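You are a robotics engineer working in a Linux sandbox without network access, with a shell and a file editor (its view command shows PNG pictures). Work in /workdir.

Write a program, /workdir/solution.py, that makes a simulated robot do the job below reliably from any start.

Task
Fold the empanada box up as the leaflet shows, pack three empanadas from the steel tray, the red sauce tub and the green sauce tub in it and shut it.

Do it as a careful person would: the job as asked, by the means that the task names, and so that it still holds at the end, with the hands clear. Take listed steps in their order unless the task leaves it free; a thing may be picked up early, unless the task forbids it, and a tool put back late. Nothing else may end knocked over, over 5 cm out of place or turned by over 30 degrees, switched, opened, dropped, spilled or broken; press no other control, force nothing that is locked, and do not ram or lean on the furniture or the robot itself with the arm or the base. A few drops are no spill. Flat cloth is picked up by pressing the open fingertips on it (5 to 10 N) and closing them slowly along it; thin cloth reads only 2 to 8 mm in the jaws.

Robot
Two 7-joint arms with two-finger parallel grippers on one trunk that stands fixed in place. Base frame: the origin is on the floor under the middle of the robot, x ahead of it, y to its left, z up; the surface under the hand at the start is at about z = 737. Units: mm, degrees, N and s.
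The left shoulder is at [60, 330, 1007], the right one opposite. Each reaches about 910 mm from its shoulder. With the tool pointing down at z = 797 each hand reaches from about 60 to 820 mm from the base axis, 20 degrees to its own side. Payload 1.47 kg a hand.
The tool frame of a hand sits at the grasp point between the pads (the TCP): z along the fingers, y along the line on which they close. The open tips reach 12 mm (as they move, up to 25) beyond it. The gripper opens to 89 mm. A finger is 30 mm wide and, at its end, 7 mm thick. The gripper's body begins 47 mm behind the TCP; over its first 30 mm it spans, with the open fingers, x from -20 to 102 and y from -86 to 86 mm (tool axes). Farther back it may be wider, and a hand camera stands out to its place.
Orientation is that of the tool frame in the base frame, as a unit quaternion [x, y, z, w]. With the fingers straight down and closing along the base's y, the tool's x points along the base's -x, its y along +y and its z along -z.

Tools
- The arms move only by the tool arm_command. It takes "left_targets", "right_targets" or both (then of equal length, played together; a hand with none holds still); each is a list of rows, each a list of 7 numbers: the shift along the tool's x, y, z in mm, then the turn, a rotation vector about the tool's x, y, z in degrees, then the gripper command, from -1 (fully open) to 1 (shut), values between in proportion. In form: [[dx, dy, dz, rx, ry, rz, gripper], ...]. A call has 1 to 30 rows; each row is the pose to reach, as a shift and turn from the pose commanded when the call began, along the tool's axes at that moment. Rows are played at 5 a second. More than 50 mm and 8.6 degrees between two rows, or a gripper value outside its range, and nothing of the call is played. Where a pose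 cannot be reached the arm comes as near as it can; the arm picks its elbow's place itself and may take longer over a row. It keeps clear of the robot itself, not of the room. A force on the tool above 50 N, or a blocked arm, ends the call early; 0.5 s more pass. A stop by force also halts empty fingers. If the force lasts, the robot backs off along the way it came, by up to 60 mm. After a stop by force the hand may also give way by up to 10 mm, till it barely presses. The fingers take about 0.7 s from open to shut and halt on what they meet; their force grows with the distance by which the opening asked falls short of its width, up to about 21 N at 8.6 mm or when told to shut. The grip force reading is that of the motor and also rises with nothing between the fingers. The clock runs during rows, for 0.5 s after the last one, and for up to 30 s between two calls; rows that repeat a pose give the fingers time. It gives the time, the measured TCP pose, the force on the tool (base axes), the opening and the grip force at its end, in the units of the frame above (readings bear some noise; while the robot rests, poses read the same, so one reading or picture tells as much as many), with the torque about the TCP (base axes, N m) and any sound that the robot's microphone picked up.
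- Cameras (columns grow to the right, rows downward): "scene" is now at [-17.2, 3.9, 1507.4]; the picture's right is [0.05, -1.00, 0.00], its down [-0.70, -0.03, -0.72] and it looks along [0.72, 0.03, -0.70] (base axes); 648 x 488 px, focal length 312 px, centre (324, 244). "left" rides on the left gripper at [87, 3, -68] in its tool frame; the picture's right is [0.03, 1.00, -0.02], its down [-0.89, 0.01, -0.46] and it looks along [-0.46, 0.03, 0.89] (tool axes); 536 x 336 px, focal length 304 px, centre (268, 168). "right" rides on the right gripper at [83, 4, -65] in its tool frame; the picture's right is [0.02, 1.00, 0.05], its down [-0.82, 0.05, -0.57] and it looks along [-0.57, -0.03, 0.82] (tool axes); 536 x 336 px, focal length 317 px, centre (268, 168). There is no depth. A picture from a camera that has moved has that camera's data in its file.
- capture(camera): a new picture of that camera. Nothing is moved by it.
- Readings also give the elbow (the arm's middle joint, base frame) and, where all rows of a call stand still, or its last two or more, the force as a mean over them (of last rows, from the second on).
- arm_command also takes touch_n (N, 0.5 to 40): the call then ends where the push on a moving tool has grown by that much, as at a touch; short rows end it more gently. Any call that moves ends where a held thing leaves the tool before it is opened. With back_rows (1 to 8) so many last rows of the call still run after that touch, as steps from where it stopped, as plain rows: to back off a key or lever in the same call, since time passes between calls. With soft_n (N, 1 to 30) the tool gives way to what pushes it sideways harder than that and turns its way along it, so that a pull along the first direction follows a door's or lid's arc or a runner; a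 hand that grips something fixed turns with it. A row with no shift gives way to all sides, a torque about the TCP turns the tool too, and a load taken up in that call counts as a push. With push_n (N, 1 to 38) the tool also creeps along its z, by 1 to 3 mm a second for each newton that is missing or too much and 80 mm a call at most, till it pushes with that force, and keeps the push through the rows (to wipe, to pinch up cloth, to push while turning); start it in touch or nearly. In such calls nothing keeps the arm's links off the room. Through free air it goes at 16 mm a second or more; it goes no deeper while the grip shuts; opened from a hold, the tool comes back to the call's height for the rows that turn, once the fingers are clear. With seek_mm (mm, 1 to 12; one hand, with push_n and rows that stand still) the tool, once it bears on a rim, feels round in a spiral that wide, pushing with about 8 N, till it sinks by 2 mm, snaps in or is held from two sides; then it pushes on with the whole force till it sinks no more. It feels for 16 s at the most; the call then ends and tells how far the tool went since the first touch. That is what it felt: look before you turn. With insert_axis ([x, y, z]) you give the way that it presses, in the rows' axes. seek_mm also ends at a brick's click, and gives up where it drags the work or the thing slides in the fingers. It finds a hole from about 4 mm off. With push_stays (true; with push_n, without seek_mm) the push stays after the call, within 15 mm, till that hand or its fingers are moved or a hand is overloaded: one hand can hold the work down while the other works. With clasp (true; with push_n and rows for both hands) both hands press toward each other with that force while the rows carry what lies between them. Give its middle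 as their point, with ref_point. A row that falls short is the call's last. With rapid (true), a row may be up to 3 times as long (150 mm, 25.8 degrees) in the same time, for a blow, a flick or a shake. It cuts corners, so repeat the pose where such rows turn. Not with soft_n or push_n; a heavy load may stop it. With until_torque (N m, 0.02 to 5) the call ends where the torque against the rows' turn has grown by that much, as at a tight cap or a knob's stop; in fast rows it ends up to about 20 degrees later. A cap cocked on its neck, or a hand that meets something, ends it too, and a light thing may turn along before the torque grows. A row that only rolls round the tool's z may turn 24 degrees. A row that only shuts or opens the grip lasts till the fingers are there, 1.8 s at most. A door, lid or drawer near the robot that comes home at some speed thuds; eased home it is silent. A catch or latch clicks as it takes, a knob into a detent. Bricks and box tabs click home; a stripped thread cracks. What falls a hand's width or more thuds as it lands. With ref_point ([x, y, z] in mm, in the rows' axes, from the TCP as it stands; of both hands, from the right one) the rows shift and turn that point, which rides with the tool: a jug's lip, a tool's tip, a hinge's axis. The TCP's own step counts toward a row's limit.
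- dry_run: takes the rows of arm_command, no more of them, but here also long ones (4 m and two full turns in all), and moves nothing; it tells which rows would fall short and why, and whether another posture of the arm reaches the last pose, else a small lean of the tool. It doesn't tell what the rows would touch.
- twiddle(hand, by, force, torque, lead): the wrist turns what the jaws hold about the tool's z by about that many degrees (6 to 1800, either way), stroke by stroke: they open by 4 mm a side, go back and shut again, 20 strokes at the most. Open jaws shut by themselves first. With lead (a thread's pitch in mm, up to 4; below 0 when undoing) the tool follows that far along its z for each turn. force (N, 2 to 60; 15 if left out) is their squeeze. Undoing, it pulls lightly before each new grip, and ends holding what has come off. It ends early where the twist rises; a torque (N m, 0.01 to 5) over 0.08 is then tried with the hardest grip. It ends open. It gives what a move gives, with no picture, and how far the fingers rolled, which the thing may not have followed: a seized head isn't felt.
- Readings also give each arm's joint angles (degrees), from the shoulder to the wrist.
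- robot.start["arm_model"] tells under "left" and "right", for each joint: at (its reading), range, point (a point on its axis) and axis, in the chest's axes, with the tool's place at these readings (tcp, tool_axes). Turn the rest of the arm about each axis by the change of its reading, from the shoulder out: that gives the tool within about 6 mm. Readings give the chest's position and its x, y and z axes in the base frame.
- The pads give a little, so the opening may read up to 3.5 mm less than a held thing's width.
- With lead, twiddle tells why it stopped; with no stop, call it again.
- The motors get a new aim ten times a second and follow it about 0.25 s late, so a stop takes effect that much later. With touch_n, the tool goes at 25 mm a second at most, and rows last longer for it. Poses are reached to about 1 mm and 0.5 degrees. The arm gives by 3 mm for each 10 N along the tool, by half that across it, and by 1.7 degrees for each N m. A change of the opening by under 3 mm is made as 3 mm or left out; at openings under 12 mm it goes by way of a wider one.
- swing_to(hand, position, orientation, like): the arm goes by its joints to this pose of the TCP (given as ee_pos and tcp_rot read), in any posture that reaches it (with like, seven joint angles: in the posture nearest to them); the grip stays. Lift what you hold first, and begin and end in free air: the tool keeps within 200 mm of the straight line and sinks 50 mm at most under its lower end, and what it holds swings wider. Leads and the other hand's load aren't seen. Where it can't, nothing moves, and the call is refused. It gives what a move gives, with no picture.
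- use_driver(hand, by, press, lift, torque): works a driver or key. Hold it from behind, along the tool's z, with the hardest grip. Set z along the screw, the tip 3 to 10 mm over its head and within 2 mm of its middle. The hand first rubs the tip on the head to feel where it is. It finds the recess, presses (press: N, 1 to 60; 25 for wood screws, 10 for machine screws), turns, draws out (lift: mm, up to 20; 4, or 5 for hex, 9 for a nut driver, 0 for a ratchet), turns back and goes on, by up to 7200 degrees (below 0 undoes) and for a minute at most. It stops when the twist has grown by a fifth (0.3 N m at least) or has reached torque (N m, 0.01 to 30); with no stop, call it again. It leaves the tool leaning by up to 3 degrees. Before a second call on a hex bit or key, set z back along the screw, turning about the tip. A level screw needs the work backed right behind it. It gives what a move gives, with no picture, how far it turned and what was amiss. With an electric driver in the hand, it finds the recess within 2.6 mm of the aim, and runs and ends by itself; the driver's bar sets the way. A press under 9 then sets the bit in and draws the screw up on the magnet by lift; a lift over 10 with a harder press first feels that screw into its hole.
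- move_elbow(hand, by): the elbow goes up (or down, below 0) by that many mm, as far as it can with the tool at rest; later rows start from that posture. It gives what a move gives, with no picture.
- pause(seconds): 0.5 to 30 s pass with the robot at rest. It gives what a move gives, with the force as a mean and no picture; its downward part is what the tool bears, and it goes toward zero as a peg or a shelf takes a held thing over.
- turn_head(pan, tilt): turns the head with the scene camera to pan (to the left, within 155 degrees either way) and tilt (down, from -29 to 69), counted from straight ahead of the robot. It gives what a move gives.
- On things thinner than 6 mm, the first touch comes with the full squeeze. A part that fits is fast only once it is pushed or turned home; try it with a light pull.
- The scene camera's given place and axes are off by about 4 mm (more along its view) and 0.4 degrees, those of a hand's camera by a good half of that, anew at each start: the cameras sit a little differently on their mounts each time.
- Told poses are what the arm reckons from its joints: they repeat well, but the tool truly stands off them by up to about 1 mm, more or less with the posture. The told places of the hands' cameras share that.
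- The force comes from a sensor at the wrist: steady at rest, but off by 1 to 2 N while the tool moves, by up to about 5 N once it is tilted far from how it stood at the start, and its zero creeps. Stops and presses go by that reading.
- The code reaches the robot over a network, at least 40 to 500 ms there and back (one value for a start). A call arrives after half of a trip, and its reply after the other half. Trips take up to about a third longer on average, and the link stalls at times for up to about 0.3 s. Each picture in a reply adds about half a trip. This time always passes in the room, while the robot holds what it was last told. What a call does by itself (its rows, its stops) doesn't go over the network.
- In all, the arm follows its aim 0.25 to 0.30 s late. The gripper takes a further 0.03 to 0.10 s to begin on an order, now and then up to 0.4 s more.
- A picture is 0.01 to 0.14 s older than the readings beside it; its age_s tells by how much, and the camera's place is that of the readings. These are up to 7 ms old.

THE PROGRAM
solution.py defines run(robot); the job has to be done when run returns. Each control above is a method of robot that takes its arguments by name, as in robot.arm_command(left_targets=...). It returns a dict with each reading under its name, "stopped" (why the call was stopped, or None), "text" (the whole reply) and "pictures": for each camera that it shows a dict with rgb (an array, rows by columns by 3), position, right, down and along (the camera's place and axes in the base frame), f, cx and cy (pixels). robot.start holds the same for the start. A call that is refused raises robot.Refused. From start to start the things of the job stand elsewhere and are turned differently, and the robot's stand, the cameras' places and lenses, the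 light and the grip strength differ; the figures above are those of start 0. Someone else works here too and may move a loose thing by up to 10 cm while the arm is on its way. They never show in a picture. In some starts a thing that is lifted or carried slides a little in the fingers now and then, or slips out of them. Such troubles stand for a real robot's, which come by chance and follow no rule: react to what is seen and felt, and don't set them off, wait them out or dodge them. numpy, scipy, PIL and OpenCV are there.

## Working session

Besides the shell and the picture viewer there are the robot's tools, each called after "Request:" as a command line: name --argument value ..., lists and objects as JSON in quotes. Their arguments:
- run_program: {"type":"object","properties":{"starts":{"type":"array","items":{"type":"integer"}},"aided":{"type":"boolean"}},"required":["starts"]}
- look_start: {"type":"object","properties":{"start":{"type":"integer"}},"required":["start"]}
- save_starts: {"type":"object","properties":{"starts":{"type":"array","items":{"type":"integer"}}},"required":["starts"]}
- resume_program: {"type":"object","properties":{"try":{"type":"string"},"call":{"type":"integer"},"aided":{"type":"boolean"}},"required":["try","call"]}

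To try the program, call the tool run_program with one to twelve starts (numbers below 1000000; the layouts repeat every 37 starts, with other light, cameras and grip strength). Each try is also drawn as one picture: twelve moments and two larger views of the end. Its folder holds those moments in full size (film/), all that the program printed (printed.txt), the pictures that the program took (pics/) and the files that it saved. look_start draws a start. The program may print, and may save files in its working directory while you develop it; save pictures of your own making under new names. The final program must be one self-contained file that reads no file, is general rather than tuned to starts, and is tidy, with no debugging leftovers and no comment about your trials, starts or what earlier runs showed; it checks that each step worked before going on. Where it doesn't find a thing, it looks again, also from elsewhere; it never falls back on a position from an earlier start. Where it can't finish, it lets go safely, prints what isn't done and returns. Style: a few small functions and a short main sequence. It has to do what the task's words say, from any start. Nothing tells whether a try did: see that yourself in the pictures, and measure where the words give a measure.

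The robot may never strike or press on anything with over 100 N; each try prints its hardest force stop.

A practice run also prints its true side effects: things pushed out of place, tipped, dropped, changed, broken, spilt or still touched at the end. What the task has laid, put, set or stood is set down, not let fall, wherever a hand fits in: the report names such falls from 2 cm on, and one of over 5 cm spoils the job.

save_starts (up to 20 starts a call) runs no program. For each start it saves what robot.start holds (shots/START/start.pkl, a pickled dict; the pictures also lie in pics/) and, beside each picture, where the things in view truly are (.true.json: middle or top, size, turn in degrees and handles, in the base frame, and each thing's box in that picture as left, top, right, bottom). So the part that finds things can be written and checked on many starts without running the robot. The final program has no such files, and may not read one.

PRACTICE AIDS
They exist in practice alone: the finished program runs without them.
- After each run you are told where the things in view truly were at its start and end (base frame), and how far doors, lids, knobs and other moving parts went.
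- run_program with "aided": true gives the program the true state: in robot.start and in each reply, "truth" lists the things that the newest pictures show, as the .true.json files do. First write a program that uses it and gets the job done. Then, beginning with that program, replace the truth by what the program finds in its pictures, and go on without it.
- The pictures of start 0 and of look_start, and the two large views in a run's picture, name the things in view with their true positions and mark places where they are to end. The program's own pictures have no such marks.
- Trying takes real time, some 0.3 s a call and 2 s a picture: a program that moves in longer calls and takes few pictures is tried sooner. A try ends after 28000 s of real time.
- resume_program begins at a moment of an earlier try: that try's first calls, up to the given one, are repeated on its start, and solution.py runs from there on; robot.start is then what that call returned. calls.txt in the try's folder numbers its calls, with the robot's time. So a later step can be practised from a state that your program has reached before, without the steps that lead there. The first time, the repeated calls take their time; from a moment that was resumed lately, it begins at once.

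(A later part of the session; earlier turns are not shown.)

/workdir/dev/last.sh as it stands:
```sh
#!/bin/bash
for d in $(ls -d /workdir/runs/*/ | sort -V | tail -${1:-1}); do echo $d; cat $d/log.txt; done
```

Request:
run_program --starts '[0,4,8]' --aided true

```text
start 0: the program crashed; ended at 67 s after 36 calls; force stops 0; side effects: eb box lid is still touched; picture: runs/044_start0/film.png
truly, at the start (base frame, mm): empanada box middle [548.0, 227.0, 738.0], turned -10.0 degrees; empanada middle [579.0, -161.0, 755.0], turned -111.0 degrees; empanada box inside top [548.0, 228.0, 739.0], turned -10.0 degrees; empanada middle [715.0, -198.0, 755.0], turned -110.0 degrees; empanada middle [636.0, -212.0, 755.0], turned -120.0 degrees; sauce tub middle [495.0, -203.0, 755.0], turned -88.0 degrees; sauce tub middle [521.0, -99.0, 755.0], turned -156.0 degrees; empanada box left side middle [416.0, 249.0, 738.0], turned to 0.0 degrees (shut 90.0, open 0.0); empanada box left front ear middle [396.0, 128.0, 738.0], turned to -0.0 degrees (shut 90.0, open 0.0); empanada box front wall middle [527.0, 104.0, 738.0], turned to -0.0 degrees (shut 90.0, open 0.0); empanada box wall top middle [522.0, 74.0, 738.0], turned to -0.0 degrees (shut 90.0, open 0.0); empanada box inner wall middle [516.0, 45.0, 738.0], turned to -0.0 degrees (shut 90.0, open 0.0); steel tray middle [615.0, -180.0, 743.0], turned -104.0 degrees; empanada box left back ear middle [437.0, 370.0, 738.0], turned to 0.0 degrees (shut 90.0, open 0.0); empanada box back wall middle [569.0, 349.0, 738.0], turned to -0.0 degrees (shut 90.0, open 0.0); empanada box right side middle [679.0, 204.0, 738.0], turned to 0.0 degrees (shut 90.0, open 0.0)
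truly, at the end (base frame, mm): empanada box middle [548.0, 227.0, 738.0], turned -10.0 degrees; empanada middle [579.0, -161.0, 755.0], turned -111.0 degrees; empanada box inside top [548.0, 228.0, 739.0], turned -10.0 degrees; empanada middle [715.0, -198.0, 755.0], turned -110.0 degrees; empanada middle [636.0, -212.0, 755.0], turned -120.0 degrees; sauce tub middle [495.0, -203.0, 755.0], turned -88.0 degrees; sauce tub middle [521.0, -99.0, 755.0], turned -156.0 degrees; empanada box back wall middle [569.0, 349.0, 738.0], turned to -0.0 degrees (shut 90.0, open 0.0); empanada box lid middle [589.0, 468.0, 738.0], turned to 0.0 degrees (shut 90.0, open 0.0); empanada box left lid wing middle [467.0, 493.0, 738.0], turned to 0.0 degrees (shut 90.0, open 0.0); empanada box right lid wing middle [713.0, 451.0, 738.0], turned to 0.0 degrees (shut 90.0, open 0.0); empanada box left back ear middle [437.0, 370.0, 738.0], turned to 0.0 degrees (shut 90.0, open 0.0); empanada box right back ear middle [700.0, 325.0, 738.0], turned to 0.0 degrees (shut 90.0, open 0.0); empanada box lid flap middle [609.0, 583.0, 738.0], turned to 0.0 degrees (shut 90.0, open 0.0); empanada box left side middle [416.0, 249.0, 738.0], turned to -0.0 degrees (shut 90.0, open 0.0); empanada box right side middle [679.0, 204.0, 738.0], turned to 0.0 degrees (shut 90.0, open 0.0)
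truly, parts that move: empanada box left side turns from 90 (shut) to 0 (open) degrees: 0 at the start, 0 to 0 on the way, -0 at the end; empanada box left front ear turns from 90 (shut) to 0 (open) degrees: -0 at the start, -0 to -0 on the way, -0 at the end; empanada box front wall turns from 90 (shut) to 0 (open) degrees: -0 at the start, -0 to -0 on the way, -0 at the end; empanada box wall top turns from 90 (shut) to 0 (open) degrees: -0 at the start, -0 to -0 on the way, -0 at the end; empanada box inner wall turns from 90 (shut) to 0 (open) degrees: -0 at the start, -0 to -0 on the way, -0 at the end; empanada box left back ear turns from 90 (shut) to 0 (open) degrees: 0 at the start, 0 to 0 on the way, 0 at the end; empanada box back wall turns from 90 (shut) to 0 (open) degrees: -0 at the start, -0 to -0 on the way, -0 at the end; empanada box right side turns from 90 (shut) to 0 (open) degrees: 0 at the start, 0 to 0 on the way, 0 at the end
Traceback (most recent call last):
  File "solution.py", line 1211, in run
    try: rig=Rig(robot); main(robot,rig)
                         ~~~~^^^^^^^^^^^
  File "solution.py", line 1221, in main
    log('box %.1f %.1f %.1f z%.1f'%(box.W,box.D,box.H,box.origin[2]),'table',table.origin[0],round(table.yaw,1),'tray',fm(tray.origin),tray.yaw)
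    ~~~^^^^^^^^^^^^^^^^^^^^^^^^^^^^^^^^^^^^^^^^^^^^^^^^^^^^^^^^^^^^^^^^^^^^^^^^^^^^^^^^^^^^^^^^^^^^^^^^^^^^^^^^^^^^^^^^^^^^^^^^^^^^^^^^^^^^^^^^^
  File "solution.py", line 1127, in log
    with open('log.txt','a') as f: print(*a,file=f)
                                   ~~~~~^^^^^^^^^^^
TypeError: print() got an unexpected keyword argument 'file'

During handling of the above exception, another exception occurred:

Traceback (most recent call last):
  File "solution.py", line 1213, in run
    log('#%d FAIL'%robot.n,' > '.join('%s:%d'%(f.name,f.lineno) for f in traceback.extract_tb(e.__traceback__)[1:]),repr(e)[:260])
    ~~~^^^^^^^^^^^^^^^^^^^^^^^^^^^^^^^^^^^^^^^^^^^^^^^^^^^^^^^^^^^^^^^^^^^^^^^^^^^^^^^^^^^^^^^^^^^^^^^^^^^^^^^^^^^^^^^^^^^^^^^^^^^
  File "solution.py", line 1127, in log
    with open('log.txt','a') as f: print(*a,file=f)
                                   ~~~~~^^^^^^^^^^^
TypeError: print() got an unexpected keyword argument 'file'

start 4: the program crashed; ended at 82 s after 35 calls; force stops 0; side effects: eb box lid is still touched; picture: runs/044_start4/film.png
truly, at the start (base frame, mm): empanada box middle [496.0, 170.0, 746.0], turned -10.0 degrees; empanada middle [517.0, -135.0, 763.0], turned -102.0 degrees; empanada box inside top [496.0, 172.0, 747.0], turned -10.0 degrees; empanada middle [393.0, -104.0, 763.0], turned -98.0 degrees; empanada middle [455.0, -118.0, 763.0], turned 75.0 degrees; sauce tub middle [589.0, -95.0, 765.0], turned 5.0 degrees; sauce tub middle [559.0, -194.0, 765.0], turned -63.0 degrees; empanada box left side middle [373.0, 192.0, 746.0], turned to 0.0 degrees (shut 90.0, open 0.0); empanada box front wall middle [475.0, 45.0, 746.0], turned to -0.0 degrees (shut 90.0, open 0.0); empanada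 box left front ear middle [352.0, 66.0, 746.0], turned to -0.0 degrees (shut 90.0, open 0.0); empanada box wall top middle [470.0, 18.0, 746.0], turned to -0.0 degrees (shut 90.0, open 0.0); steel tray middle [483.0, -124.0, 750.0], turned 79.0 degrees; empanada box inner wall middle [465.0, -9.0, 746.0], turned to -0.0 degrees (shut 90.0, open 0.0); empanada box back wall middle [518.0, 296.0, 746.0], turned to -0.0 degrees (shut 90.0, open 0.0); empanada box left back ear middle [395.0, 316.0, 746.0], turned to 0.0 degrees (shut 90.0, open 0.0); empanada box right side middle [620.0, 149.0, 746.0], turned to 0.0 degrees (shut 90.0, open 0.0)
truly, at the end (base frame, mm): empanada box middle [496.0, 170.0, 746.0], turned -10.0 degrees; empanada middle [517.0, -135.0, 763.0], turned -102.0 degrees; empanada box inside top [497.0, 172.0, 747.0], turned -10.0 degrees; empanada middle [393.0, -104.0, 763.0], turned -98.0 degrees; empanada middle [455.0, -118.0, 763.0], turned 75.0 degrees; sauce tub middle [589.0, -95.0, 765.0], turned 5.0 degrees; sauce tub middle [559.0, -194.0, 765.0], turned -63.0 degrees; empanada box lid middle [539.0, 417.0, 746.0], turned to 0.0 degrees (shut 90.0, open 0.0); empanada box back wall middle [518.0, 296.0, 746.0], turned to -0.0 degrees (shut 90.0, open 0.0); empanada box left lid wing middle [425.0, 441.0, 746.0], turned to 0.0 degrees (shut 90.0, open 0.0); empanada box right lid wing middle [654.0, 401.0, 746.0], turned to 0.0 degrees (shut 90.0, open 0.0); empanada box left back ear middle [395.0, 316.0, 746.0], turned to 0.0 degrees (shut 90.0, open 0.0); empanada box right back ear middle [641.0, 274.0, 746.0], turned to 0.0 degrees (shut 90.0, open 0.0); empanada box lid flap middle [559.0, 535.0, 746.0], turned to 0.0 degrees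 (shut 90.0, open 0.0); empanada box left side middle [373.0, 192.0, 746.0], turned to 0.0 degrees (shut 90.0, open 0.0); empanada box right side middle [620.0, 149.0, 746.0], turned to -0.0 degrees (shut 90.0, open 0.0)
truly, parts that move: empanada box left side turns from 90 (shut) to 0 (open) degrees: 0 at the start, 0 to 0 on the way, 0 at the end; empanada box front wall turns from 90 (shut) to 0 (open) degrees: -0 at the start, -0 to -0 on the way, -0 at the end; empanada box left front ear turns from 90 (shut) to 0 (open) degrees: -0 at the start, -0 to -0 on the way, -0 at the end; empanada box wall top turns from 90 (shut) to 0 (open) degrees: -0 at the start, -0 to -0 on the way, -0 at the end; empanada box inner wall turns from 90 (shut) to 0 (open) degrees: -0 at the start, -0 to -0 on the way, -0 at the end; empanada box back wall turns from 90 (shut) to 0 (open) degrees: -0 at the start, -0 to -0 on the way, -0 at the end; empanada box left back ear turns from 90 (shut) to 0 (open) degrees: 0 at the start, 0 to 0 on the way, 0 at the end; empanada box right side turns from 90 (shut) to 0 (open) degrees: 0 at the start, 0 to 0 on the way, -0 at the end
Traceback (most recent call last):
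  File "solution.py", line 1211, in run
    try: rig=Rig(robot); main(robot,rig)
                         ~~~~^^^^^^^^^^^
  File "solution.py", line 1221, in main
    log('box %.1f %.1f %.1f z%.1f'%(box.W,box.D,box.H,box.origin[2]),'table',table.origin[0],round(table.yaw,1),'tray',fm(tray.origin),tray.yaw)
    ~~~^^^^^^^^^^^^^^^^^^^^^^^^^^^^^^^^^^^^^^^^^^^^^^^^^^^^^^^^^^^^^^^^^^^^^^^^^^^^^^^^^^^^^^^^^^^^^^^^^^^^^^^^^^^^^^^^^^^^^^^^^^^^^^^^^^^^^^^^^
  File "solution.py", line 1127, in log
    with open('log.txt','a') as f: print(*a,file=f)
                                   ~~~~~^^^^^^^^^^^
TypeError: print() got an unexpected keyword argument 'file'

During handling of the above exception, another exception occurred:

Traceback (most recent call last):
  File "solution.py", line 1213, in run
    log('#%d FAIL'%robot.n,' > '.join('%s:%d'%(f.name,f.lineno) for f in traceback.extract_tb(e.__traceback__)[1:]),repr(e)[:260])
    ~~~^^^^^^^^^^^^^^^^^^^^^^^^^^^^^^^^^^^^^^^^^^^^^^^^^^^^^^^^^^^^^^^^^^^^^^^^^^^^^^^^^^^^^^^^^^^^^^^^^^^^^^^^^^^^^^^^^^^^^^^^^^^
  File "solution.py", line 1127, in log
    with open('log.txt','a') as f: print(*a,file=f)
                                   ~~~~~^^^^^^^^^^^
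TypeError: print() got an unexpected keyword argument 'file'

start 8: the program crashed; ended at 67 s after 35 calls; force stops 0; side effects: eb box lid is still touched; picture: runs/044_start8/film.png
truly, at the start (base frame, mm): empanada box middle [432.0, 319.0, 734.0], turned 19.0 degrees; empanada middle [499.0, -57.0, 751.0], turned -72.0 degrees; empanada box inside top [432.0, 320.0, 735.0], turned 19.0 degrees; empanada middle [440.0, -97.0, 751.0], turned 110.0 degrees; empanada middle [361.0, -97.0, 751.0], turned 124.0 degrees; sauce tub middle [572.0, -132.0, 752.0], turned -146.0 degrees; sauce tub middle [565.0, -18.0, 752.0], turned -107.0 degrees; steel tray middle [469.0, -91.0, 739.0], turned 101.0 degrees; empanada box front wall middle [473.0, 198.0, 734.0], turned to -0.0 degrees (shut 90.0, open 0.0); empanada box right side middle [554.0, 360.0, 734.0], turned to 0.0 degrees (shut 90.0, open 0.0); empanada box wall top middle [483.0, 168.0, 734.0], turned to -0.0 degrees (shut 90.0, open 0.0); empanada box left side middle [310.0, 278.0, 734.0], turned to 0.0 degrees (shut 90.0, open 0.0); empanada box back wall middle [391.0, 441.0, 734.0], turned to -0.0 degrees (shut 90.0, open 0.0); empanada box right front ear middle [594.0, 243.0, 734.0], turned to -0.0 degrees (shut 90.0, open 0.0); empanada box inner wall middle [493.0, 138.0, 734.0], turned to -0.0 degrees (shut 90.0, open 0.0); empanada box left front ear middle [350.0, 160.0, 734.0], turned to -0.0 degrees (shut 90.0, open 0.0)
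truly, at the end (base frame, mm): empanada box middle [432.0, 319.0, 734.0], turned 19.0 degrees; empanada middle [499.0, -57.0, 751.0], turned -72.0 degrees; empanada box inside top [432.0, 320.0, 735.0], turned 19.0 degrees; empanada middle [440.0, -97.0, 751.0], turned 110.0 degrees; empanada middle [361.0, -97.0, 751.0], turned 124.0 degrees; sauce tub middle [572.0, -132.0, 752.0], turned -146.0 degrees; sauce tub middle [565.0, -18.0, 752.0], turned -107.0 degrees; empanada box lid middle [351.0, 559.0, 734.0], turned to 0.0 degrees (shut 90.0, open 0.0); empanada box back wall middle [391.0, 441.0, 734.0], turned to -0.0 degrees (shut 90.0, open 0.0); empanada box left lid wing middle [236.0, 524.0, 734.0], turned to 0.0 degrees (shut 90.0, open 0.0); empanada box left back ear middle [270.0, 397.0, 734.0], turned to 0.0 degrees (shut 90.0, open 0.0); empanada box right lid wing middle [463.0, 601.0, 734.0], turned to 0.0 degrees (shut 90.0, open 0.0); empanada box right back ear middle [513.0, 480.0, 734.0], turned to 0.0 degrees (shut 90.0, open 0.0); empanada box lid flap middle [312.0, 673.0, 734.0], turned to 0.0 degrees (shut 90.0, open 0.0); empanada box left side middle [310.0, 278.0, 734.0], turned to 0.0 degrees (shut 90.0, open 0.0); empanada box right side middle [554.0, 360.0, 734.0], turned to 0.0 degrees (shut 90.0, open 0.0)
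truly, parts that move: empanada box front wall turns from 90 (shut) to 0 (open) degrees: -0 at the start, -0 to -0 on the way, -0 at the end; empanada box right side turns from 90 (shut) to 0 (open) degrees: 0 at the start, 0 to 0 on the way, 0 at the end; empanada box wall top turns from 90 (shut) to 0 (open) degrees: -0 at the start, -0 to -0 on the way, -0 at the end; empanada box left side turns from 90 (shut) to 0 (open) degrees: 0 at the start, 0 to 0 on the way, 0 at the end; empanada box back wall turns from 90 (shut) to 0 (open) degrees: -0 at the start, -0 to -0 on the way, -0 at the end; empanada box right front ear turns from 90 (shut) to 0 (open) degrees: -0 at the start, -0 to -0 on the way, -0 at the end; empanada box inner wall turns from 90 (shut) to 0 (open) degrees: -0 at the start, -0 to -0 on the way, -0 at the end; empanada box left front ear turns from 90 (shut) to 0 (open) degrees: -0 at the start, -0 to -0 on the way, -0 at the end
Traceback (most recent call last):
  File "solution.py", line 1211, in run
    try: rig=Rig(robot); main(robot,rig)
                         ~~~~^^^^^^^^^^^
  File "solution.py", line 1221, in main
    log('box %.1f %.1f %.1f z%.1f'%(box.W,box.D,box.H,box.origin[2]),'table',table.origin[0],round(table.yaw,1),'tray',fm(tray.origin),tray.yaw)
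    ~~~^^^^^^^^^^^^^^^^^^^^^^^^^^^^^^^^^^^^^^^^^^^^^^^^^^^^^^^^^^^^^^^^^^^^^^^^^^^^^^^^^^^^^^^^^^^^^^^^^^^^^^^^^^^^^^^^^^^^^^^^^^^^^^^^^^^^^^^^^
  File "solution.py", line 1127, in log
    with open('log.txt','a') as f: print(*a,file=f)
                                   ~~~~~^^^^^^^^^^^
TypeError: print() got an unexpected keyword argument 'file'

During handling of the above exception, another exception occurred:

Traceback (most recent call last):
  File "solution.py", line 1213, in run
    log('#%d FAIL'%robot.n,' > '.join('%s:%d'%(f.name,f.lineno) for f in traceback.extract_tb(e.__traceback__)[1:]),repr(e)[:260])
    ~~~^^^^^^^^^^^^^^^^^^^^^^^^^^^^^^^^^^^^^^^^^^^^^^^^^^^^^^^^^^^^^^^^^^^^^^^^^^^^^^^^^^^^^^^^^^^^^^^^^^^^^^^^^^^^^^^^^^^^^^^^^^^
  File "solution.py", line 1127, in log
    with open('log.txt','a') as f: print(*a,file=f)
                                   ~~~~~^^^^^^^^^^^
TypeError: print() got an unexpected keyword argument 'file'
```

```bash
cd /workdir && dev/last.sh 3 | cut -c1-330
```

```text
/workdir/runs/044_start0/
/workdir/runs/044_start4/
/workdir/runs/044_start8/
```

```bash
cd /workdir && ls && ls dev src && cat dev/dbg.py dev/exp.py dev/full.py dev/mk.sh
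```

```text
__pycache__
dev
pics
runs
shots
solution.py
src
start0
dev:
dbg.py
exp.py
full.py
last.sh
lib0.py
mk.sh
mont.py
off.py
ortho.py
pics.sh
rect.py
t_find.py
t_shape.py
trays.py

src:
a_core.py
b_sight.py
c_find.py
d_fold.py
e_pack.py

# ======== development only
np.set_printoptions(precision=1,suppress=True,linewidth=200)
def log(*a):
    with open('log.txt','a') as f: print(*a,file=f)
def fm(v): return ','.join('%.1f'%x for x in np.ravel(v))
class Spy:
    def __init__(s,robot):
        s.r=robot; s.start=robot.start; s.Refused=robot.Refused; s.truth={}; s.seen={}; s.verbose=False; s.ref=Frame((0,0,0),0); s.t=0; s.items=[]
        s.take(robot.start)
    def take(s,r):
        s.t=r.get('t',s.t)
        its=[t for t in r.get('truth') or [] if t['name'] in('empanada','sauce tub')]
        if its: s.items=its
        for t in r.get('truth') or []:
            s.truth[t['name'].replace('empanada box','').strip() or 'box']=t
    def news(s):
        o=[]
        for n,t in sorted(s.truth.items()):
            x=None
            if 'now' in t: x='%s=%d'%(''.join(w[0] for w in n.split()),round(t['now'])); s.seen.setdefault(n,x.split('=')[0]+'=0')
            if n=='box': x='box(%d,%d,%d)y%.0f t%s'%(*t['centre'],t['yaw'],t['tilt'])
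            if x and s.seen.get(n)!=x: o.append(x); s.seen[n]=x
        return ' '.join(o)
    def note(s,*a): log('%.0f'%s.t,*a,s.news())
    def __getattr__(s,name):
        f=getattr(s.r,name)
        def g(**kw):
            r=f(**kw); s.take(r); s.n=s.__dict__.get('n',0)+1
            if name=='capture':
                import pickle
                with open('caps.pkl','ab') as fh: pickle.dump((s.n,s.__dict__.get('tag',''),{**s.__dict__.get('last',s.start),**r}),fh)
            if 'left_ee_pos' in r: s.last=r
            extra={k:v for k,v in r.items() if not k.startswith(('left','right','chest','head','stop')) and k not in('t','text','truth','pictures','taken')}
            st=r.get('stopped') or ''
            for w in ('click','thud','crack'):
                if w in r.get('text',''): i=r['text'].index(w); log('SOUND',r['text'][max(0,i-30):i+30].replace('\n','|'))
            if 'as much as was asked' in st: st='TOUCH'
            if name=='arm_command' and (s.verbose or extra or st not in('','TOUCH')):
                for h in('left','right'):
                    if h+'_targets' in kw:
                        F=np.array(r[h+'_wrist_force'])@s.ref.axes
                        s.note('#%d'%s.n,h[0],fm(s.ref.local(r[h+'_ee_pos'])),'F',fm(F),'g%.0f'%r[h+'_finger_gap'],st[:110],extra or '')
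            elif extra and name not in('dry_run','capture'): s.note(name,extra)
            return r
        return g
    def look(s,tag=''):
        s.capture(camera='scene'); x=s.news()
        if x or tag: log('%.0f #%d look'%(s.t,s.n),tag,x)
    def true_frame(s):
        t=s.truth['box']; yaw=t['yaw']
        return vec(*t['centre'][:2],t['foot_top_z'][0]),yaw
NAMES={'left side':'near side','right side':'far side','left front ear':'near front ear','right front ear':'far front ear','left back ear':'near back ear','right back ear':'far back ear','front wall':'front','wall top':'top','inner wall':'inner','back wall':'back','lid':'lid','left lid wing':'near wing','right lid wing':'far wing','lid flap':'flap'}
def short(n): return ''.join(w[0] for w in n.split()) if ' ' in n else n
import pickle,copy,traceback,builtins
def print(*a): log('PRINT',*a)
CHEAT=True
_survey=survey
def survey(rig,hand,box,*a,**k):
    r=rig.robot; before=copy.deepcopy(box.__dict__); r.truth={}; n0=r.__dict__.get('n',0)
    try: q=_survey(rig,hand,box,*a,**k)
    finally:
        with open('surveys.pkl','ab') as f: pickle.dump(dict(n0=n0,n=r.n,before=before,after=copy.deepcopy(box.__dict__),args=a,error=rig.error,white=rig.white,truth=r.truth,holds=[(h.holds,h.gap,h.lens,h.squint) for h in rig.hands]),f)
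    o='%.0f #%d survey q%.2f'%(r.t,r.n,q or 0); T={NAMES[n]:t['now'] for n,t in r.truth.items() if n in NAMES}
    if 'box' in r.truth:
        p,yaw=r.true_frame(); d=box.local(p); o+=' at(%d,%d,%.0f) err(%.1f,%.1f,%.1f)'%(*p[:2],yaw,*d[:2],yaw-box.yaw)+(' TILT%s'%r.truth['box']['tilt'] if r.truth['box']['tilt'] else '')
        if CHEAT and np.linalg.norm(d[:2])>4: box.origin[:2]=p[:2]; box.yaw=yaw; o+=' CHEAT'
    for n,v in box.angle.items():
        t=T.get(n)
        if (len(a)>2 and n in a[2][:1]) or (t is not None and (abs(t-v)>4 or abs(t-r.seen.get(n+'.',0))>3)):
            o+=' %s=%.0f/%s'%(short(n),v,'?' if t is None else round(t))
            if t is not None: r.seen[n+'.']=t
            if CHEAT and t is not None and abs(t-v)>8: box.angle[n]=t; o+='CHEAT'
    log(o); return q
_take=take
def take(right,item,R,room):
    r=right.robot; t=min(r.items,key=lambda i:np.linalg.norm(i['centre']-item.origin)) if r.items else None
    log('#%d take'%r.n,item.kind,'room',fm(room),t and 'err '+fm(item.local(t['centre'])[:2])+' w%.1f'%(item.width-t['size'][1]))
    x=_take(right,item,R,room); log('   grip %.1f/%.1f %.1fN'%(right.gap,right.opening(),right.read('grip_force'))); return x
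_pinch=Hand.pinch
def pinch(s,*a):
    try: _pinch(s,*a)
    finally: s.robot.__dict__.setdefault('pinches',[]).append(round(s.opening(),1))
Hand.pinch=pinch
def run(robot):
    robot=Spy(robot); rig=None
    if not all(k in (robot.start.get('pictures') or {}) for k in SHOULDER):
        robot.start=dict(robot.pause(seconds=.5)); robot.start['pictures']={k:robot.capture(camera=k)['pictures'][k] for k in SHOULDER}
    try: rig=Rig(robot); main(robot,rig)
    except Exception as e:
        log('#%d FAIL'%robot.n,' > '.join('%s:%d'%(f.name,f.lineno) for f in traceback.extract_tb(e.__traceback__)[1:]),repr(e)[:260])
        for h in rig.hands: log(h.side,h.p.round(),'J',h.read('joint angles').round(),'F',h.read('wrist_force')); robot.capture(camera=h.side)
        robot.look('end')
    log('pinches',robot.__dict__.get('pinches'))
def main(robot,rig):
    for hand in rig.hands: hand.unwind()
    box,scene=measure_blank(rig); robot.ref=box
    table=find_table_edge(scene,box); tray=find_tray(scene,box,table,rig.white['scene'])
    log('box %.1f %.1f %.1f z%.1f'%(box.W,box.D,box.H,box.origin[2]),'table',table.origin[0],round(table.yaw,1),'tray',fm(tray.origin),tray.yaw)
    bring_to_edge(rig,box,table,tray)
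    fold_box(rig,box)
    bring_to_tray(rig,box,table,tray)
    pack(rig,box,tray)
    shut_lid(rig,box)
    survey(rig,rig.right,box,0,330,('lid',))
#!/bin/bash
# build an experiment: sources + debug + stdin
cd /workdir; cat src/[a-y]_*.py dev/dbg.py dev/exp.py - > solution.py; python3 -m py_compile solution.py
```

```bash
cd /workdir && cat src/a_core.py src/b_sight.py
```

```text
"""Folds the empanada box, packs it and shuts it.

Box frame: origin on the table under the middle of the base, x toward the far side wall,
y toward the lid, z up. Units: mm, degrees, N.
"""
import re
from contextlib import suppress

import cv2
import numpy as np
from scipy.spatial.transform import Rotation

X, Y, Z = np.eye(3)
OPEN = 89.0          # widest gap of the jaws
HALF_FINGER = 15.0   # half the width of a finger
CARD = 2.2           # thickness of the card
SHOULDER = {'left': np.array([60., 330., 1007.]), 'right': np.array([60., -330., 1007.])}
SIDES = {-1: 'near', 1: 'far'}
TABLE = 737.0        # rough height of the table, until it has been touched
PLATFORM = 160.0     # how far the robot's own platform reaches ahead
TUB_HEIGHT = 30.0
FOOD = ('empanada', 'empanada', 'empanada', 'red tub', 'green tub')
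TRAY_CORNERS = np.array([(-1, -1, 0), (1, -1, 0), (1, 1, 0), (-1, 1, 0)]) * (152., 94., 0.)
PLACE = dict(x=15, y=15, yaw=4)
SIZE = dict(W=15, D=15, H=4)


class Failed(Exception):
    """A step could not be done."""


# ---------------------------------------------------------------- geometry

def vec(*values):
    return np.array(values, float)


def unit(v):
    return v / np.linalg.norm(v)


def sind(angle):
    return np.sin(np.radians(angle))


def cosd(angle):
    return np.cos(np.radians(angle))


def wrap(angle):
    return (angle + 180) % 360 - 180


def heading(v):
    return np.degrees(np.arctan2(v[1], v[0]))


def rot(axis, angle):
    return cv2.Rodrigues(unit(axis) * np.radians(angle))[0]


def rotvec(R):
    return Rotation.from_matrix(R).as_rotvec(degrees=True)


def upright(camera, lean=0.0, toward=X):
    """Tool axes: fingers down, the camera on the given side, the wrist leant toward a direction."""
    camera = unit(camera)
    return rot(np.cross(Z, toward), lean) @ np.column_stack([camera, np.cross(camera, Z), -Z])


def yaw_and_tilt(R):
    """Splits tool axes into the camera's heading and the turn that leans the tool from upright."""
    axis = np.cross(-Z, R[:, 2])
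    size = np.linalg.norm(axis)
    tilt = axis / max(size, 1e-9) * np.arctan2(size, -R[2, 2])
    return heading(Rotation.from_rotvec(-tilt).apply(R[:, 0])), tilt


def tip(gap=0.0, x=0.0, y=0.0):
    """A point level with the fingertips, in the tool frame; the tips advance as the jaws shut."""
    return vec(x, y, np.sqrt(55 ** 2 - (gap / 2 - 9) ** 2) - 30.1)


class Frame:
    """An origin and axes in the robot's base frame."""

    def __init__(self, origin, yaw, pitch=0.0):
        self.origin, self.yaw, self.pitch = np.array(origin, float), yaw, pitch

    @property
    def axes(self):
        return rot(Z, self.yaw) @ rot(X, self.pitch)

    def pitched(self, angle, y):
        """This frame tipped about the line across it at y."""
        return Frame(self.world(y * Y - rot(X, angle) @ Y * y), self.yaw, self.pitch + angle)

    def world(self, p):
        return self.origin + np.asarray(p) @ self.axes.T

    def local(self, p):
        return (np.asarray(p) - self.origin) @ self.axes

    def pose(self, p, R, gap=0.0, point=None):
        """The waypoint that brings a point of the tool (by default, between the tips) to p."""
        point = tip(gap) if point is None else point
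        return self.world(p - R @ point), self.axes @ R, gap


# ---------------------------------------------------------------- arms

class Hand:
    """One arm, moved through waypoints (position, axes, gap) in the base frame."""

    def __init__(self, robot, side):
        self.robot, self.side, self.reply = robot, side, robot.start
        self.p, self.R = self.measured()
        self.gap, self.holds = min(self.opening(), OPEN), None
        camera = robot.start['pictures'][side]
        self.lens = self.R.T @ (camera['position'] - self.p)
        self.squint = np.degrees(np.arccos(self.R[:, 2] @ camera['along']))

    def read(self, name):
        return np.array(self.reply[f'{self.side}_{name}'], float)

    def measured(self):
        return self.read('ee_pos'), Rotation.from_quat(self.read('tcp_rot')).as_matrix()

    def opening(self):
        return float(self.read('finger_gap'))

    def steps(self, waypoints, step, turn):
        p0, R0, gap0 = self.p, self.R, self.gap
        for p, R, gap in waypoints:
            swing = rotvec(R0.T @ R)
            count = int(np.ceil(max(1e-6, np.linalg.norm(p - p0) / step, np.linalg.norm(swing) / turn)))
            for t in np.arange(1, count + 1) / count:
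                yield (p0 + t * (p - p0), R0 @ Rotation.from_rotvec(t * swing, degrees=True).as_matrix(),
                       gap0 + t * (gap - gap0))
            p0, R0, gap0 = p, R, gap

    def rows(self, waypoints):
        return {f'{self.side}_targets': [
            [*(self.R.T @ (p - self.p)).tolist(), *rotvec(self.R.T @ R).tolist(),
             float(np.clip(1 - 2 * gap / OPEN, -1, 1))] for p, R, gap in waypoints]}

    def arrive(self, reply, waypoint, pushed):
        """Notes where a call has left the hand; returns why it is not at the waypoint, or None."""
        self.reply = reply
        self.p, self.R, self.gap = waypoint
        p, R = self.measured()
        why = reply['stopped']
        if not pushed and (np.linalg.norm(p - self.p) > 15 or np.linalg.norm(rotvec(R.T @ self.R)) > 6):
            why = why or 'it fell short'
        if why or pushed:
            self.p, self.R = p, R
        return why

    def move(self, *waypoints, step=40.0, turn=8.0, **options):
        """Plays the waypoints; with touch_n, tells whether a touch ended the move."""
        todo = list(self.steps(waypoints, step, turn))
        while todo:
            part = todo[:20]
            why = self.arrive(self.robot.arm_command(**self.rows(part), **options), part[-1], 'push_n' in options)
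            if not why:
                todo = todo[20:]
            elif 'left the tool' in why and not self.holds:
                row = re.search(r'row (\d+)', why)
                todo = todo[max(1, int(row[1]) - 1) if row else 19:]
            elif 'touch_n' in options and 'as much as was asked' in why:
                return True
            else:
                raise Failed(f'the {self.side} hand could not go on: {why}')
        return False

    def shift(self, by, gap=None, **options):
        return self.move((self.p + by, self.R, self.gap if gap is None else gap), **options)

    def dwell(self):
        """Holds still while a bent crease sets."""
        self.reply = self.robot.pause(seconds=7)

    def pinch(self, panel, thickest=4.0):
        """Shuts the jaws on a panel and makes sure that it is between them."""
        self.shift(0, 0)
        if not 0.3 < self.opening() < thickest:
            raise Failed(f'the {self.side} hand did not get hold of the {panel}')
        self.holds = panel

    def release(self, by=30.0, back=70.0):
        """Opens the jaws and draws the fingers straight back."""
        self.holds = None
        self.shift(0, min(self.opening() + by, OPEN))
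        self.shift(-back * self.R[:, 2], step=14)

    def wrist_roll(self, p, R):
        """How far the wrist is from the middle of its range at this pose."""
        return wrap(yaw_and_tilt(R)[0] - heading(p - 247 * R[:, 2] - SHOULDER[self.side]))

    def travel(self, waypoint, height):
        """Goes up to the height, over and down to the waypoint, rolling the way that the wrist allows."""
        p, R, gap = waypoint
        ends = []
        for q, axes in ((self.p, self.R), (p, R)):
            (yaw, tilt), roll = yaw_and_tilt(axes), self.wrist_roll(q, axes)
            ends.append(np.r_[q[:2], max(q[2], height), wrap(yaw - roll) + roll, tilt])
        route = [(e[:3], Rotation.from_rotvec(e[4:]).as_matrix() @ upright(rot(Z, e[3]) @ X), gap)
                 for e in np.linspace(*ends, 2 + int(abs(ends[1][3] - ends[0][3]) // 64))]
        route[0] = (*route[0][:2], self.gap)
        self.move(*route)
        self.p, self.R = self.measured()
        self.move(waypoint, step=30)

    def hover(self, point, distance, turn=0.0):
        """Brings the camera straight above a point, with the jaws open and out of its way."""
        side = rot(Z, heading(point - SHOULDER[self.side]) + turn) @ X
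        R = upright(side, self.squint - 6, -side)
        p = point + distance * Z - R @ self.lens
        self.travel((p, R, OPEN), p[2])

    def park(self):
        """Goes aside, out of the head camera's view of the table."""
        p = SHOULDER[self.side] * vec(1, 1.8, 1) + vec(260, 0, 110)
        self.travel((p, upright(X), OPEN), p[2])

    def unwind(self):
        """Takes a posture in which all joints are far from their stops."""
        self.p, self.R = SHOULDER[self.side] + vec(370, 0, 90), upright(X)
        self.reply = self.robot.swing_to(
            hand=self.side, position=self.p.tolist(), orientation=Rotation.from_matrix(self.R).as_quat().tolist(),
            like=[-105, 38, 130, 115, -27, 92, 30])

    def touch_down(self, depth, force=3.0):
        """Sinks until it touches something."""
        if not self.shift(-depth * Z, step=2.5, touch_n=force):
            raise Failed(f'the {self.side} hand felt nothing under it')

    def press(self, force, slide=0):
        """Pushes straight down with this force, which stays on while the other hand works."""
        way = [(self.p + slide * t, self.R, self.gap) for t in np.arange(1, 9) / 8]
        self.move(*way, push_n=force, push_stays=True, insert_axis=(-self.R[2]).tolist())


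class Rig:
    """The two hands and the three cameras, with what has been learned about the cameras."""

    def __init__(self, robot):
        self.robot = robot
        self.hands = self.left, self.right = Hand(robot, 'left'), Hand(robot, 'right')
        self.error = {name: np.zeros(6) for name in ('scene', 'left', 'right')}
        self.white = {}

    def view(self, name):
        picture = self.robot.capture(camera=name)['pictures'][name]
        return View(picture, name, self.error[name], {hand.side: hand.reply for hand in self.hands})

    def slide(self, left_way, right_way, force):
        """Plays two lists of closely spaced waypoints side by side, both hands pressing down."""
        for k in range(0, len(left_way), 20):
            ways = left_way[k:k + 20], right_way[k:k + 20]
            reply = self.robot.arm_command(**self.left.rows(ways[0]), **self.right.rows(ways[1]),
                                           push_n=force, insert_axis=(-self.left.R[2]).tolist())
            if any([hand.arrive(reply, way[-1], True) for hand, way in zip(self.hands, ways)]):
                return

    def let_go(self):
        """Frees both hands; food that is still held is set down first."""
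        for hand in (self.right, self.left):
            with suppress(Failed, self.robot.Refused):
                if hand.holds in FOOD and hand.opening() > hand.gap + 0.8:
                    hand.touch_down(hand.p[2] - TABLE, 2)
            with suppress(Failed, self.robot.Refused):
                hand.release(10)


# ---------------------------------------------------------------- pictures

class View:
    """A picture, its camera, and balls that cover the arms as they stood when it was taken."""

    def __init__(self, picture, name, error, readings):
        self.name, self.error, self.rgb = name, error, picture['rgb'].astype(np.float32)
        self.lab = cv2.GaussianBlur(cv2.cvtColor(self.rgb / 255, cv2.COLOR_RGB2Lab), (0, 0), 0.7)
        self.told = np.array(picture['position']), np.column_stack([picture[k] for k in ('right', 'down', 'along')])
        self.f, self.centre = picture['f'], vec(picture['cx'], picture['cy'])
        self.arms = np.vstack([arm_balls(readings[side], side, side != name) for side in SHOULDER])

    def camera(self):
        """Place and axes, corrected for the way the camera sits on its mount."""
        place, axes = self.told
        return place + axes @ self.error[:3], axes @ Rotation.from_rotvec(self.error[3:], degrees=True).as_matrix()

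    def project(self, points):
        place, axes = self.camera()
        seen = (points - place) @ axes
        return self.centre + self.f * seen[..., :2] / np.maximum(seen[..., 2:], 1)

    def locate(self, pixels, z):
        """The points at height z that these pixels show."""
        place, axes = self.camera()
        rays = np.insert((pixels - self.centre) / self.f, 2, 1, axis=-1) @ axes.T
        return place + rays * (z - place[2]) / rays[..., 2:]

    def shows(self, points):
        """Which points are in the picture and not behind an arm."""
        place = self.camera()[0]
        rays, balls = points - place, self.arms[:, :3] - place
        share = np.clip(rays @ balls.T / (rays ** 2).sum(1)[:, None], 0, 1)
        clear = np.linalg.norm(share[..., None] * rays[:, None] - balls, axis=2) > self.arms[:, 3]
        return clear.all(1) & (abs(self.project(points) - self.centre) < self.centre - 4).all(1)


def arm_balls(reply, side, whole):
    """Rows of centre and radius that cover the fingers of an arm, or all of it."""
    p, R = np.array(reply[side + '_ee_pos']), Rotation.from_quat(reply[side + '_tcp_rot']).as_matrix()
    gap, elbow = reply[side + '_finger_gap'], reply[side + '_elbow']
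    links = [(np.r_[p + R @ (tip(gap, x, y * (gap / 2 + 4)) - 5 * Z), 11],
              np.r_[p + R @ (tip(gap, x, y * (gap / 2 + 12)) - 55 * Z), 22]) for x in (-9, 9) for y in (-1, 1)]
    if whole:
        body, wrist = p - 90 * R[:, 2], p - 300 * R[:, 2]
        links += [(np.r_[body - 50 * R[:, 1], 48], np.r_[body + 50 * R[:, 1], 48]),
                  (np.r_[body, 30], np.r_[p + R @ vec(90, 0, -70), 35]), (np.r_[body, 55], np.r_[wrist, 70]),
                  (np.r_[wrist, 95], np.r_[elbow, 95]), (np.r_[elbow, 90], np.r_[SHOULDER[side], 90])]
    return np.vstack([np.linspace(*link, 7) for link in links])


def pick(image, pixels):
    """The picture's values at a grid of places."""
    return cv2.remap(image, (pixels - 0.5).astype(np.float32), None, cv2.INTER_LINEAR, borderMode=cv2.BORDER_REPLICATE)


# ---------------------------------------------------------------- the box as the cameras see it

class Box(Frame):
    """The box's frame, its width W, depth D and height H, and the angles of its creases."""

    def __init__(self, origin, yaw, scale=1.0):
        super().__init__(origin, yaw)
        self.W, self.D, self.H = scale * vec(212, 190, 54)
        self.angle = {name: 0.0 for name, *_ in self.cut()}

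    def cut(self):
        """Each panel: its name, its parent, its crease on the parent (middle, turn), corners and free edges."""
        w, d, e, H = self.W / 2, self.D / 2, self.D / 2 - CARD, self.H
        lid, low = self.D - 7, H - 6

        def plain(half, length, taper=0):
            return [(-half, 0), (half, 0), (half - taper, length), (taper - half, length)]

        def ear(way, length):
            return [(way * x, y) for x, y in ((1, 0), (H - 1, 0), (H - 1, length - 20), (H - 12, length), (1, length))]

        panels = [('front', 'base', (0, -d), 180, plain(w, H + 1.5), ()),
                  ('top', 'front', (0, H + 1.5), 0, plain(w - 2, 5), ()),
                  ('inner', 'top', (0, 5), 0, plain(w - 2, H - 1.4, 4), (1, 2, 3)),
                  ('back', 'base', (0, d), 0, plain(w, H), ()),
                  ('lid', 'back', (0, H), 0, plain(w - 4, lid), ()),
                  ('flap', 'lid', (0, lid), 0, plain(w - 8.5, low, 10), (1, 2, 3))]
        wing = ((4, 0), (lid - 3, 0), (lid - 22, low), (0.32 * lid, low), (0.17 * lid, 0.75 * low),
                (0.06 * lid, 0.38 * low))
        for s, name in SIDES.items():
            panels += [(f'{name} side', 'base', (s * w, 0), -90 * s, plain(e, H), (2,)),
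                       (f'{name} front ear', f'{name} side', (s * e, 0), -90 * s, ear(-s, 0.57 * w), (1, 2, 3)),
                       (f'{name} back ear', f'{name} side', (-s * e, 0), 90 * s, ear(s, min(H + 6, 60)), (1, 2, 3)),
                       (f'{name} wing', 'lid', (s * (w - 4), 0), -90 * s, [(-s * x, y) for x, y in wing], (1, 2, 3, 4))]
        return panels

    def panels(self):
        """Each panel's axes, origin, corners and free edges, in the base frame."""
        base = vec((-1, -1, 0), (1, -1, 0), (1, 1, 0), (-1, 1, 0)) * vec(self.W, self.D, 0) / 2
        placed = {'base': (self.axes, self.world(CARD / 2 * Z), self.world(base + CARD / 2 * Z), ())}
        for name, parent, at, turn, corners, free in self.cut():
            axes, origin = placed[parent][:2]
            axes, origin = axes @ rot(Z, turn) @ rot(X, self.angle[name]), origin + axes[:, :2] @ at
            placed[name] = axes, origin, origin + np.array(corners) @ axes[:, :2].T, free
        return placed

    def nudge(self, name, by):
        if name in self.angle:
            self.angle[name] += by
        elif name in ('x', 'y', 'z'):
            self.origin['xyz'.index(name)] += by
        else:
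            setattr(self, name, getattr(self, name) + by)


class Edges:
    """Marks along those creases and cut edges of the box that a picture shows."""

    def __init__(self, box, view):
        self.view, panels, eye = view, box.panels(), view.camera()[0]
        marks, first = [], 0
        for name, (axes, origin, corners, free) in panels.items():
            lift = axes[:, 2] * np.sign((eye - origin) @ axes[:, 2]) * CARD / 2
            flat = abs(box.angle.get(name, 0)) < 35
            hidden = name == 'base' or flat and name in ('top', 'inner')
            for k in free if hidden else (0, *free):
                j = (k + 1) % len(corners)
                count = max(1, int(np.linalg.norm(corners[j] - corners[k]) / 10))
                marks += [(name, first + k, first + j, (n + 0.5) / count, lift, k == 0 and flat) for n in range(count)]
            first += len(corners)
        self.name, self.start, self.end, self.share, self.lift, self.groove = map(np.array, zip(*marks))
        points = self.points(panels)
        self.seen = view.shows(points)
        for axes, origin, corners, _ in panels.values():
            rays = points - eye
            share = (origin - eye) @ axes[:, 2] / (rays @ axes[:, 2] + 1e-9)
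            turns = np.cross(np.roll(corners, -1, 0) - corners, (eye + share[:, None] * rays)[:, None] - corners)
            inside = abs(np.sign(turns @ axes[:, 2]).sum(1)) == len(corners)
            self.seen &= ~(inside & (share > 0) & ((1 - share) * np.linalg.norm(rays, axis=1) > 3))

    def points(self, panels, ahead=0.0):
        corners = np.vstack([panel[2] for panel in panels.values()])
        return corners[self.start] + (self.share + ahead)[:, None] * (corners[self.end] - corners[self.start]) + self.lift

    def search(self, panels, reach):
        """Looks for an edge up to reach mm from each mark: its pixel, the pixels per mm across it, and its worth."""
        view, points = self.view, self.points(panels)
        at = view.project(points)
        along = view.project(self.points(panels, 0.01)) - at
        along /= np.linalg.norm(along, axis=1, keepdims=True) + 1e-9
        scale = view.f / np.linalg.norm(points - view.camera()[0], axis=1, keepdims=True)
        across, spread = along[:, ::-1] * (1, -1), np.linspace(-1, 1, 41)
        grid = at[:, None] + ((reach * scale + 1) * spread)[..., None] * across[:, None]

        def profile(aside):
            return np.mean([pick(view.lab, grid + (aside * across + k * scale * along)[:, None])
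                            for k in (-4, -2, 0, 2, 4)], 0)

        step = np.linalg.norm((profile(1) - profile(-1)) * (1, 2, 2), axis=2)
        groove = (profile(1 + 3 * scale) + profile(-1 - 3 * scale) - 2 * profile(0))[..., 0]
        strength = np.where(self.groove[:, None], 2 * groove, step)
        peak = (strength >= np.roll(strength, 1, 1)) & (strength >= np.roll(strength, -1, 1)) & (abs(spread) < 1)
        clear = np.maximum(strength - 2, 0) * peak
        best = np.argmax(clear / (clear + 6) * np.exp(-spread ** 2), 1)
        rows = np.arange(len(at))
        return grid[rows, best], across / (0.5 + scale), np.minimum(clear[rows, best] / 4, 1) * self.seen


def fit(box, views, leeway, reaches=(12, 8, 5, 3, 2, 2), mounts=()):
    """Moves the model onto the edges in the pictures; returns the share of marks that found one.

    leeway names the box's values that may change, with their doubt; mounts lists camera errors to solve for too.
    """
    doubt = np.r_[list(leeway.values()), [3, 3, 3, 0.3, 0.3, 0.3] * len(mounts)]
    total = np.zeros(len(doubt))

    def change(by):
        for name, amount in zip(leeway, by * doubt):
            box.nudge(name, amount)
        for error, amount in zip(mounts, (by * doubt)[len(leeway):].reshape(-1, 6)):
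            error += amount

    for reach in reaches:
        edges = [Edges(box, view) for view in views]
        found, across, worth = map(np.concatenate, zip(*[e.search(box.panels(), reach) for e in edges]))

        def misfit(by):
            change(by)
            panels = box.panels()
            at = np.vstack([e.view.project(e.points(panels)) for e in edges])
            change(-by)
            return ((at - found) * across).sum(1)

        step = np.zeros(len(doubt))
        miss = misfit(step)
        slopes = np.column_stack([(misfit(by) - miss) / 0.01 for by in 0.01 * np.eye(len(doubt))])
        for tolerance in np.linspace(1, 0.25, 6) * reach:
            weighted = slopes.T * 0.3 * worth / (1 + ((miss + slopes @ step) / tolerance) ** 2)
            step = -np.linalg.solve(weighted @ slopes + np.eye(len(doubt)), weighted @ miss + total)
        change(step)
        total += step
    return (worth * (abs(miss) < 1.5)).sum() / max(1, sum(e.seen.sum() for e in edges))


def swing(box, views, name, angles):
    """Sets a crease to the angle at which the pictures show most of the box's edges."""
    scores = []
    for box.angle[name] in angles:
        edges = [Edges(box, view) for view in views]
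        scores.append(sum((e.search(box.panels(), 3)[2] - 0.6 * e.seen).sum() for e in edges))
    box.angle[name] = float(angles[np.argmax(scores)])
```

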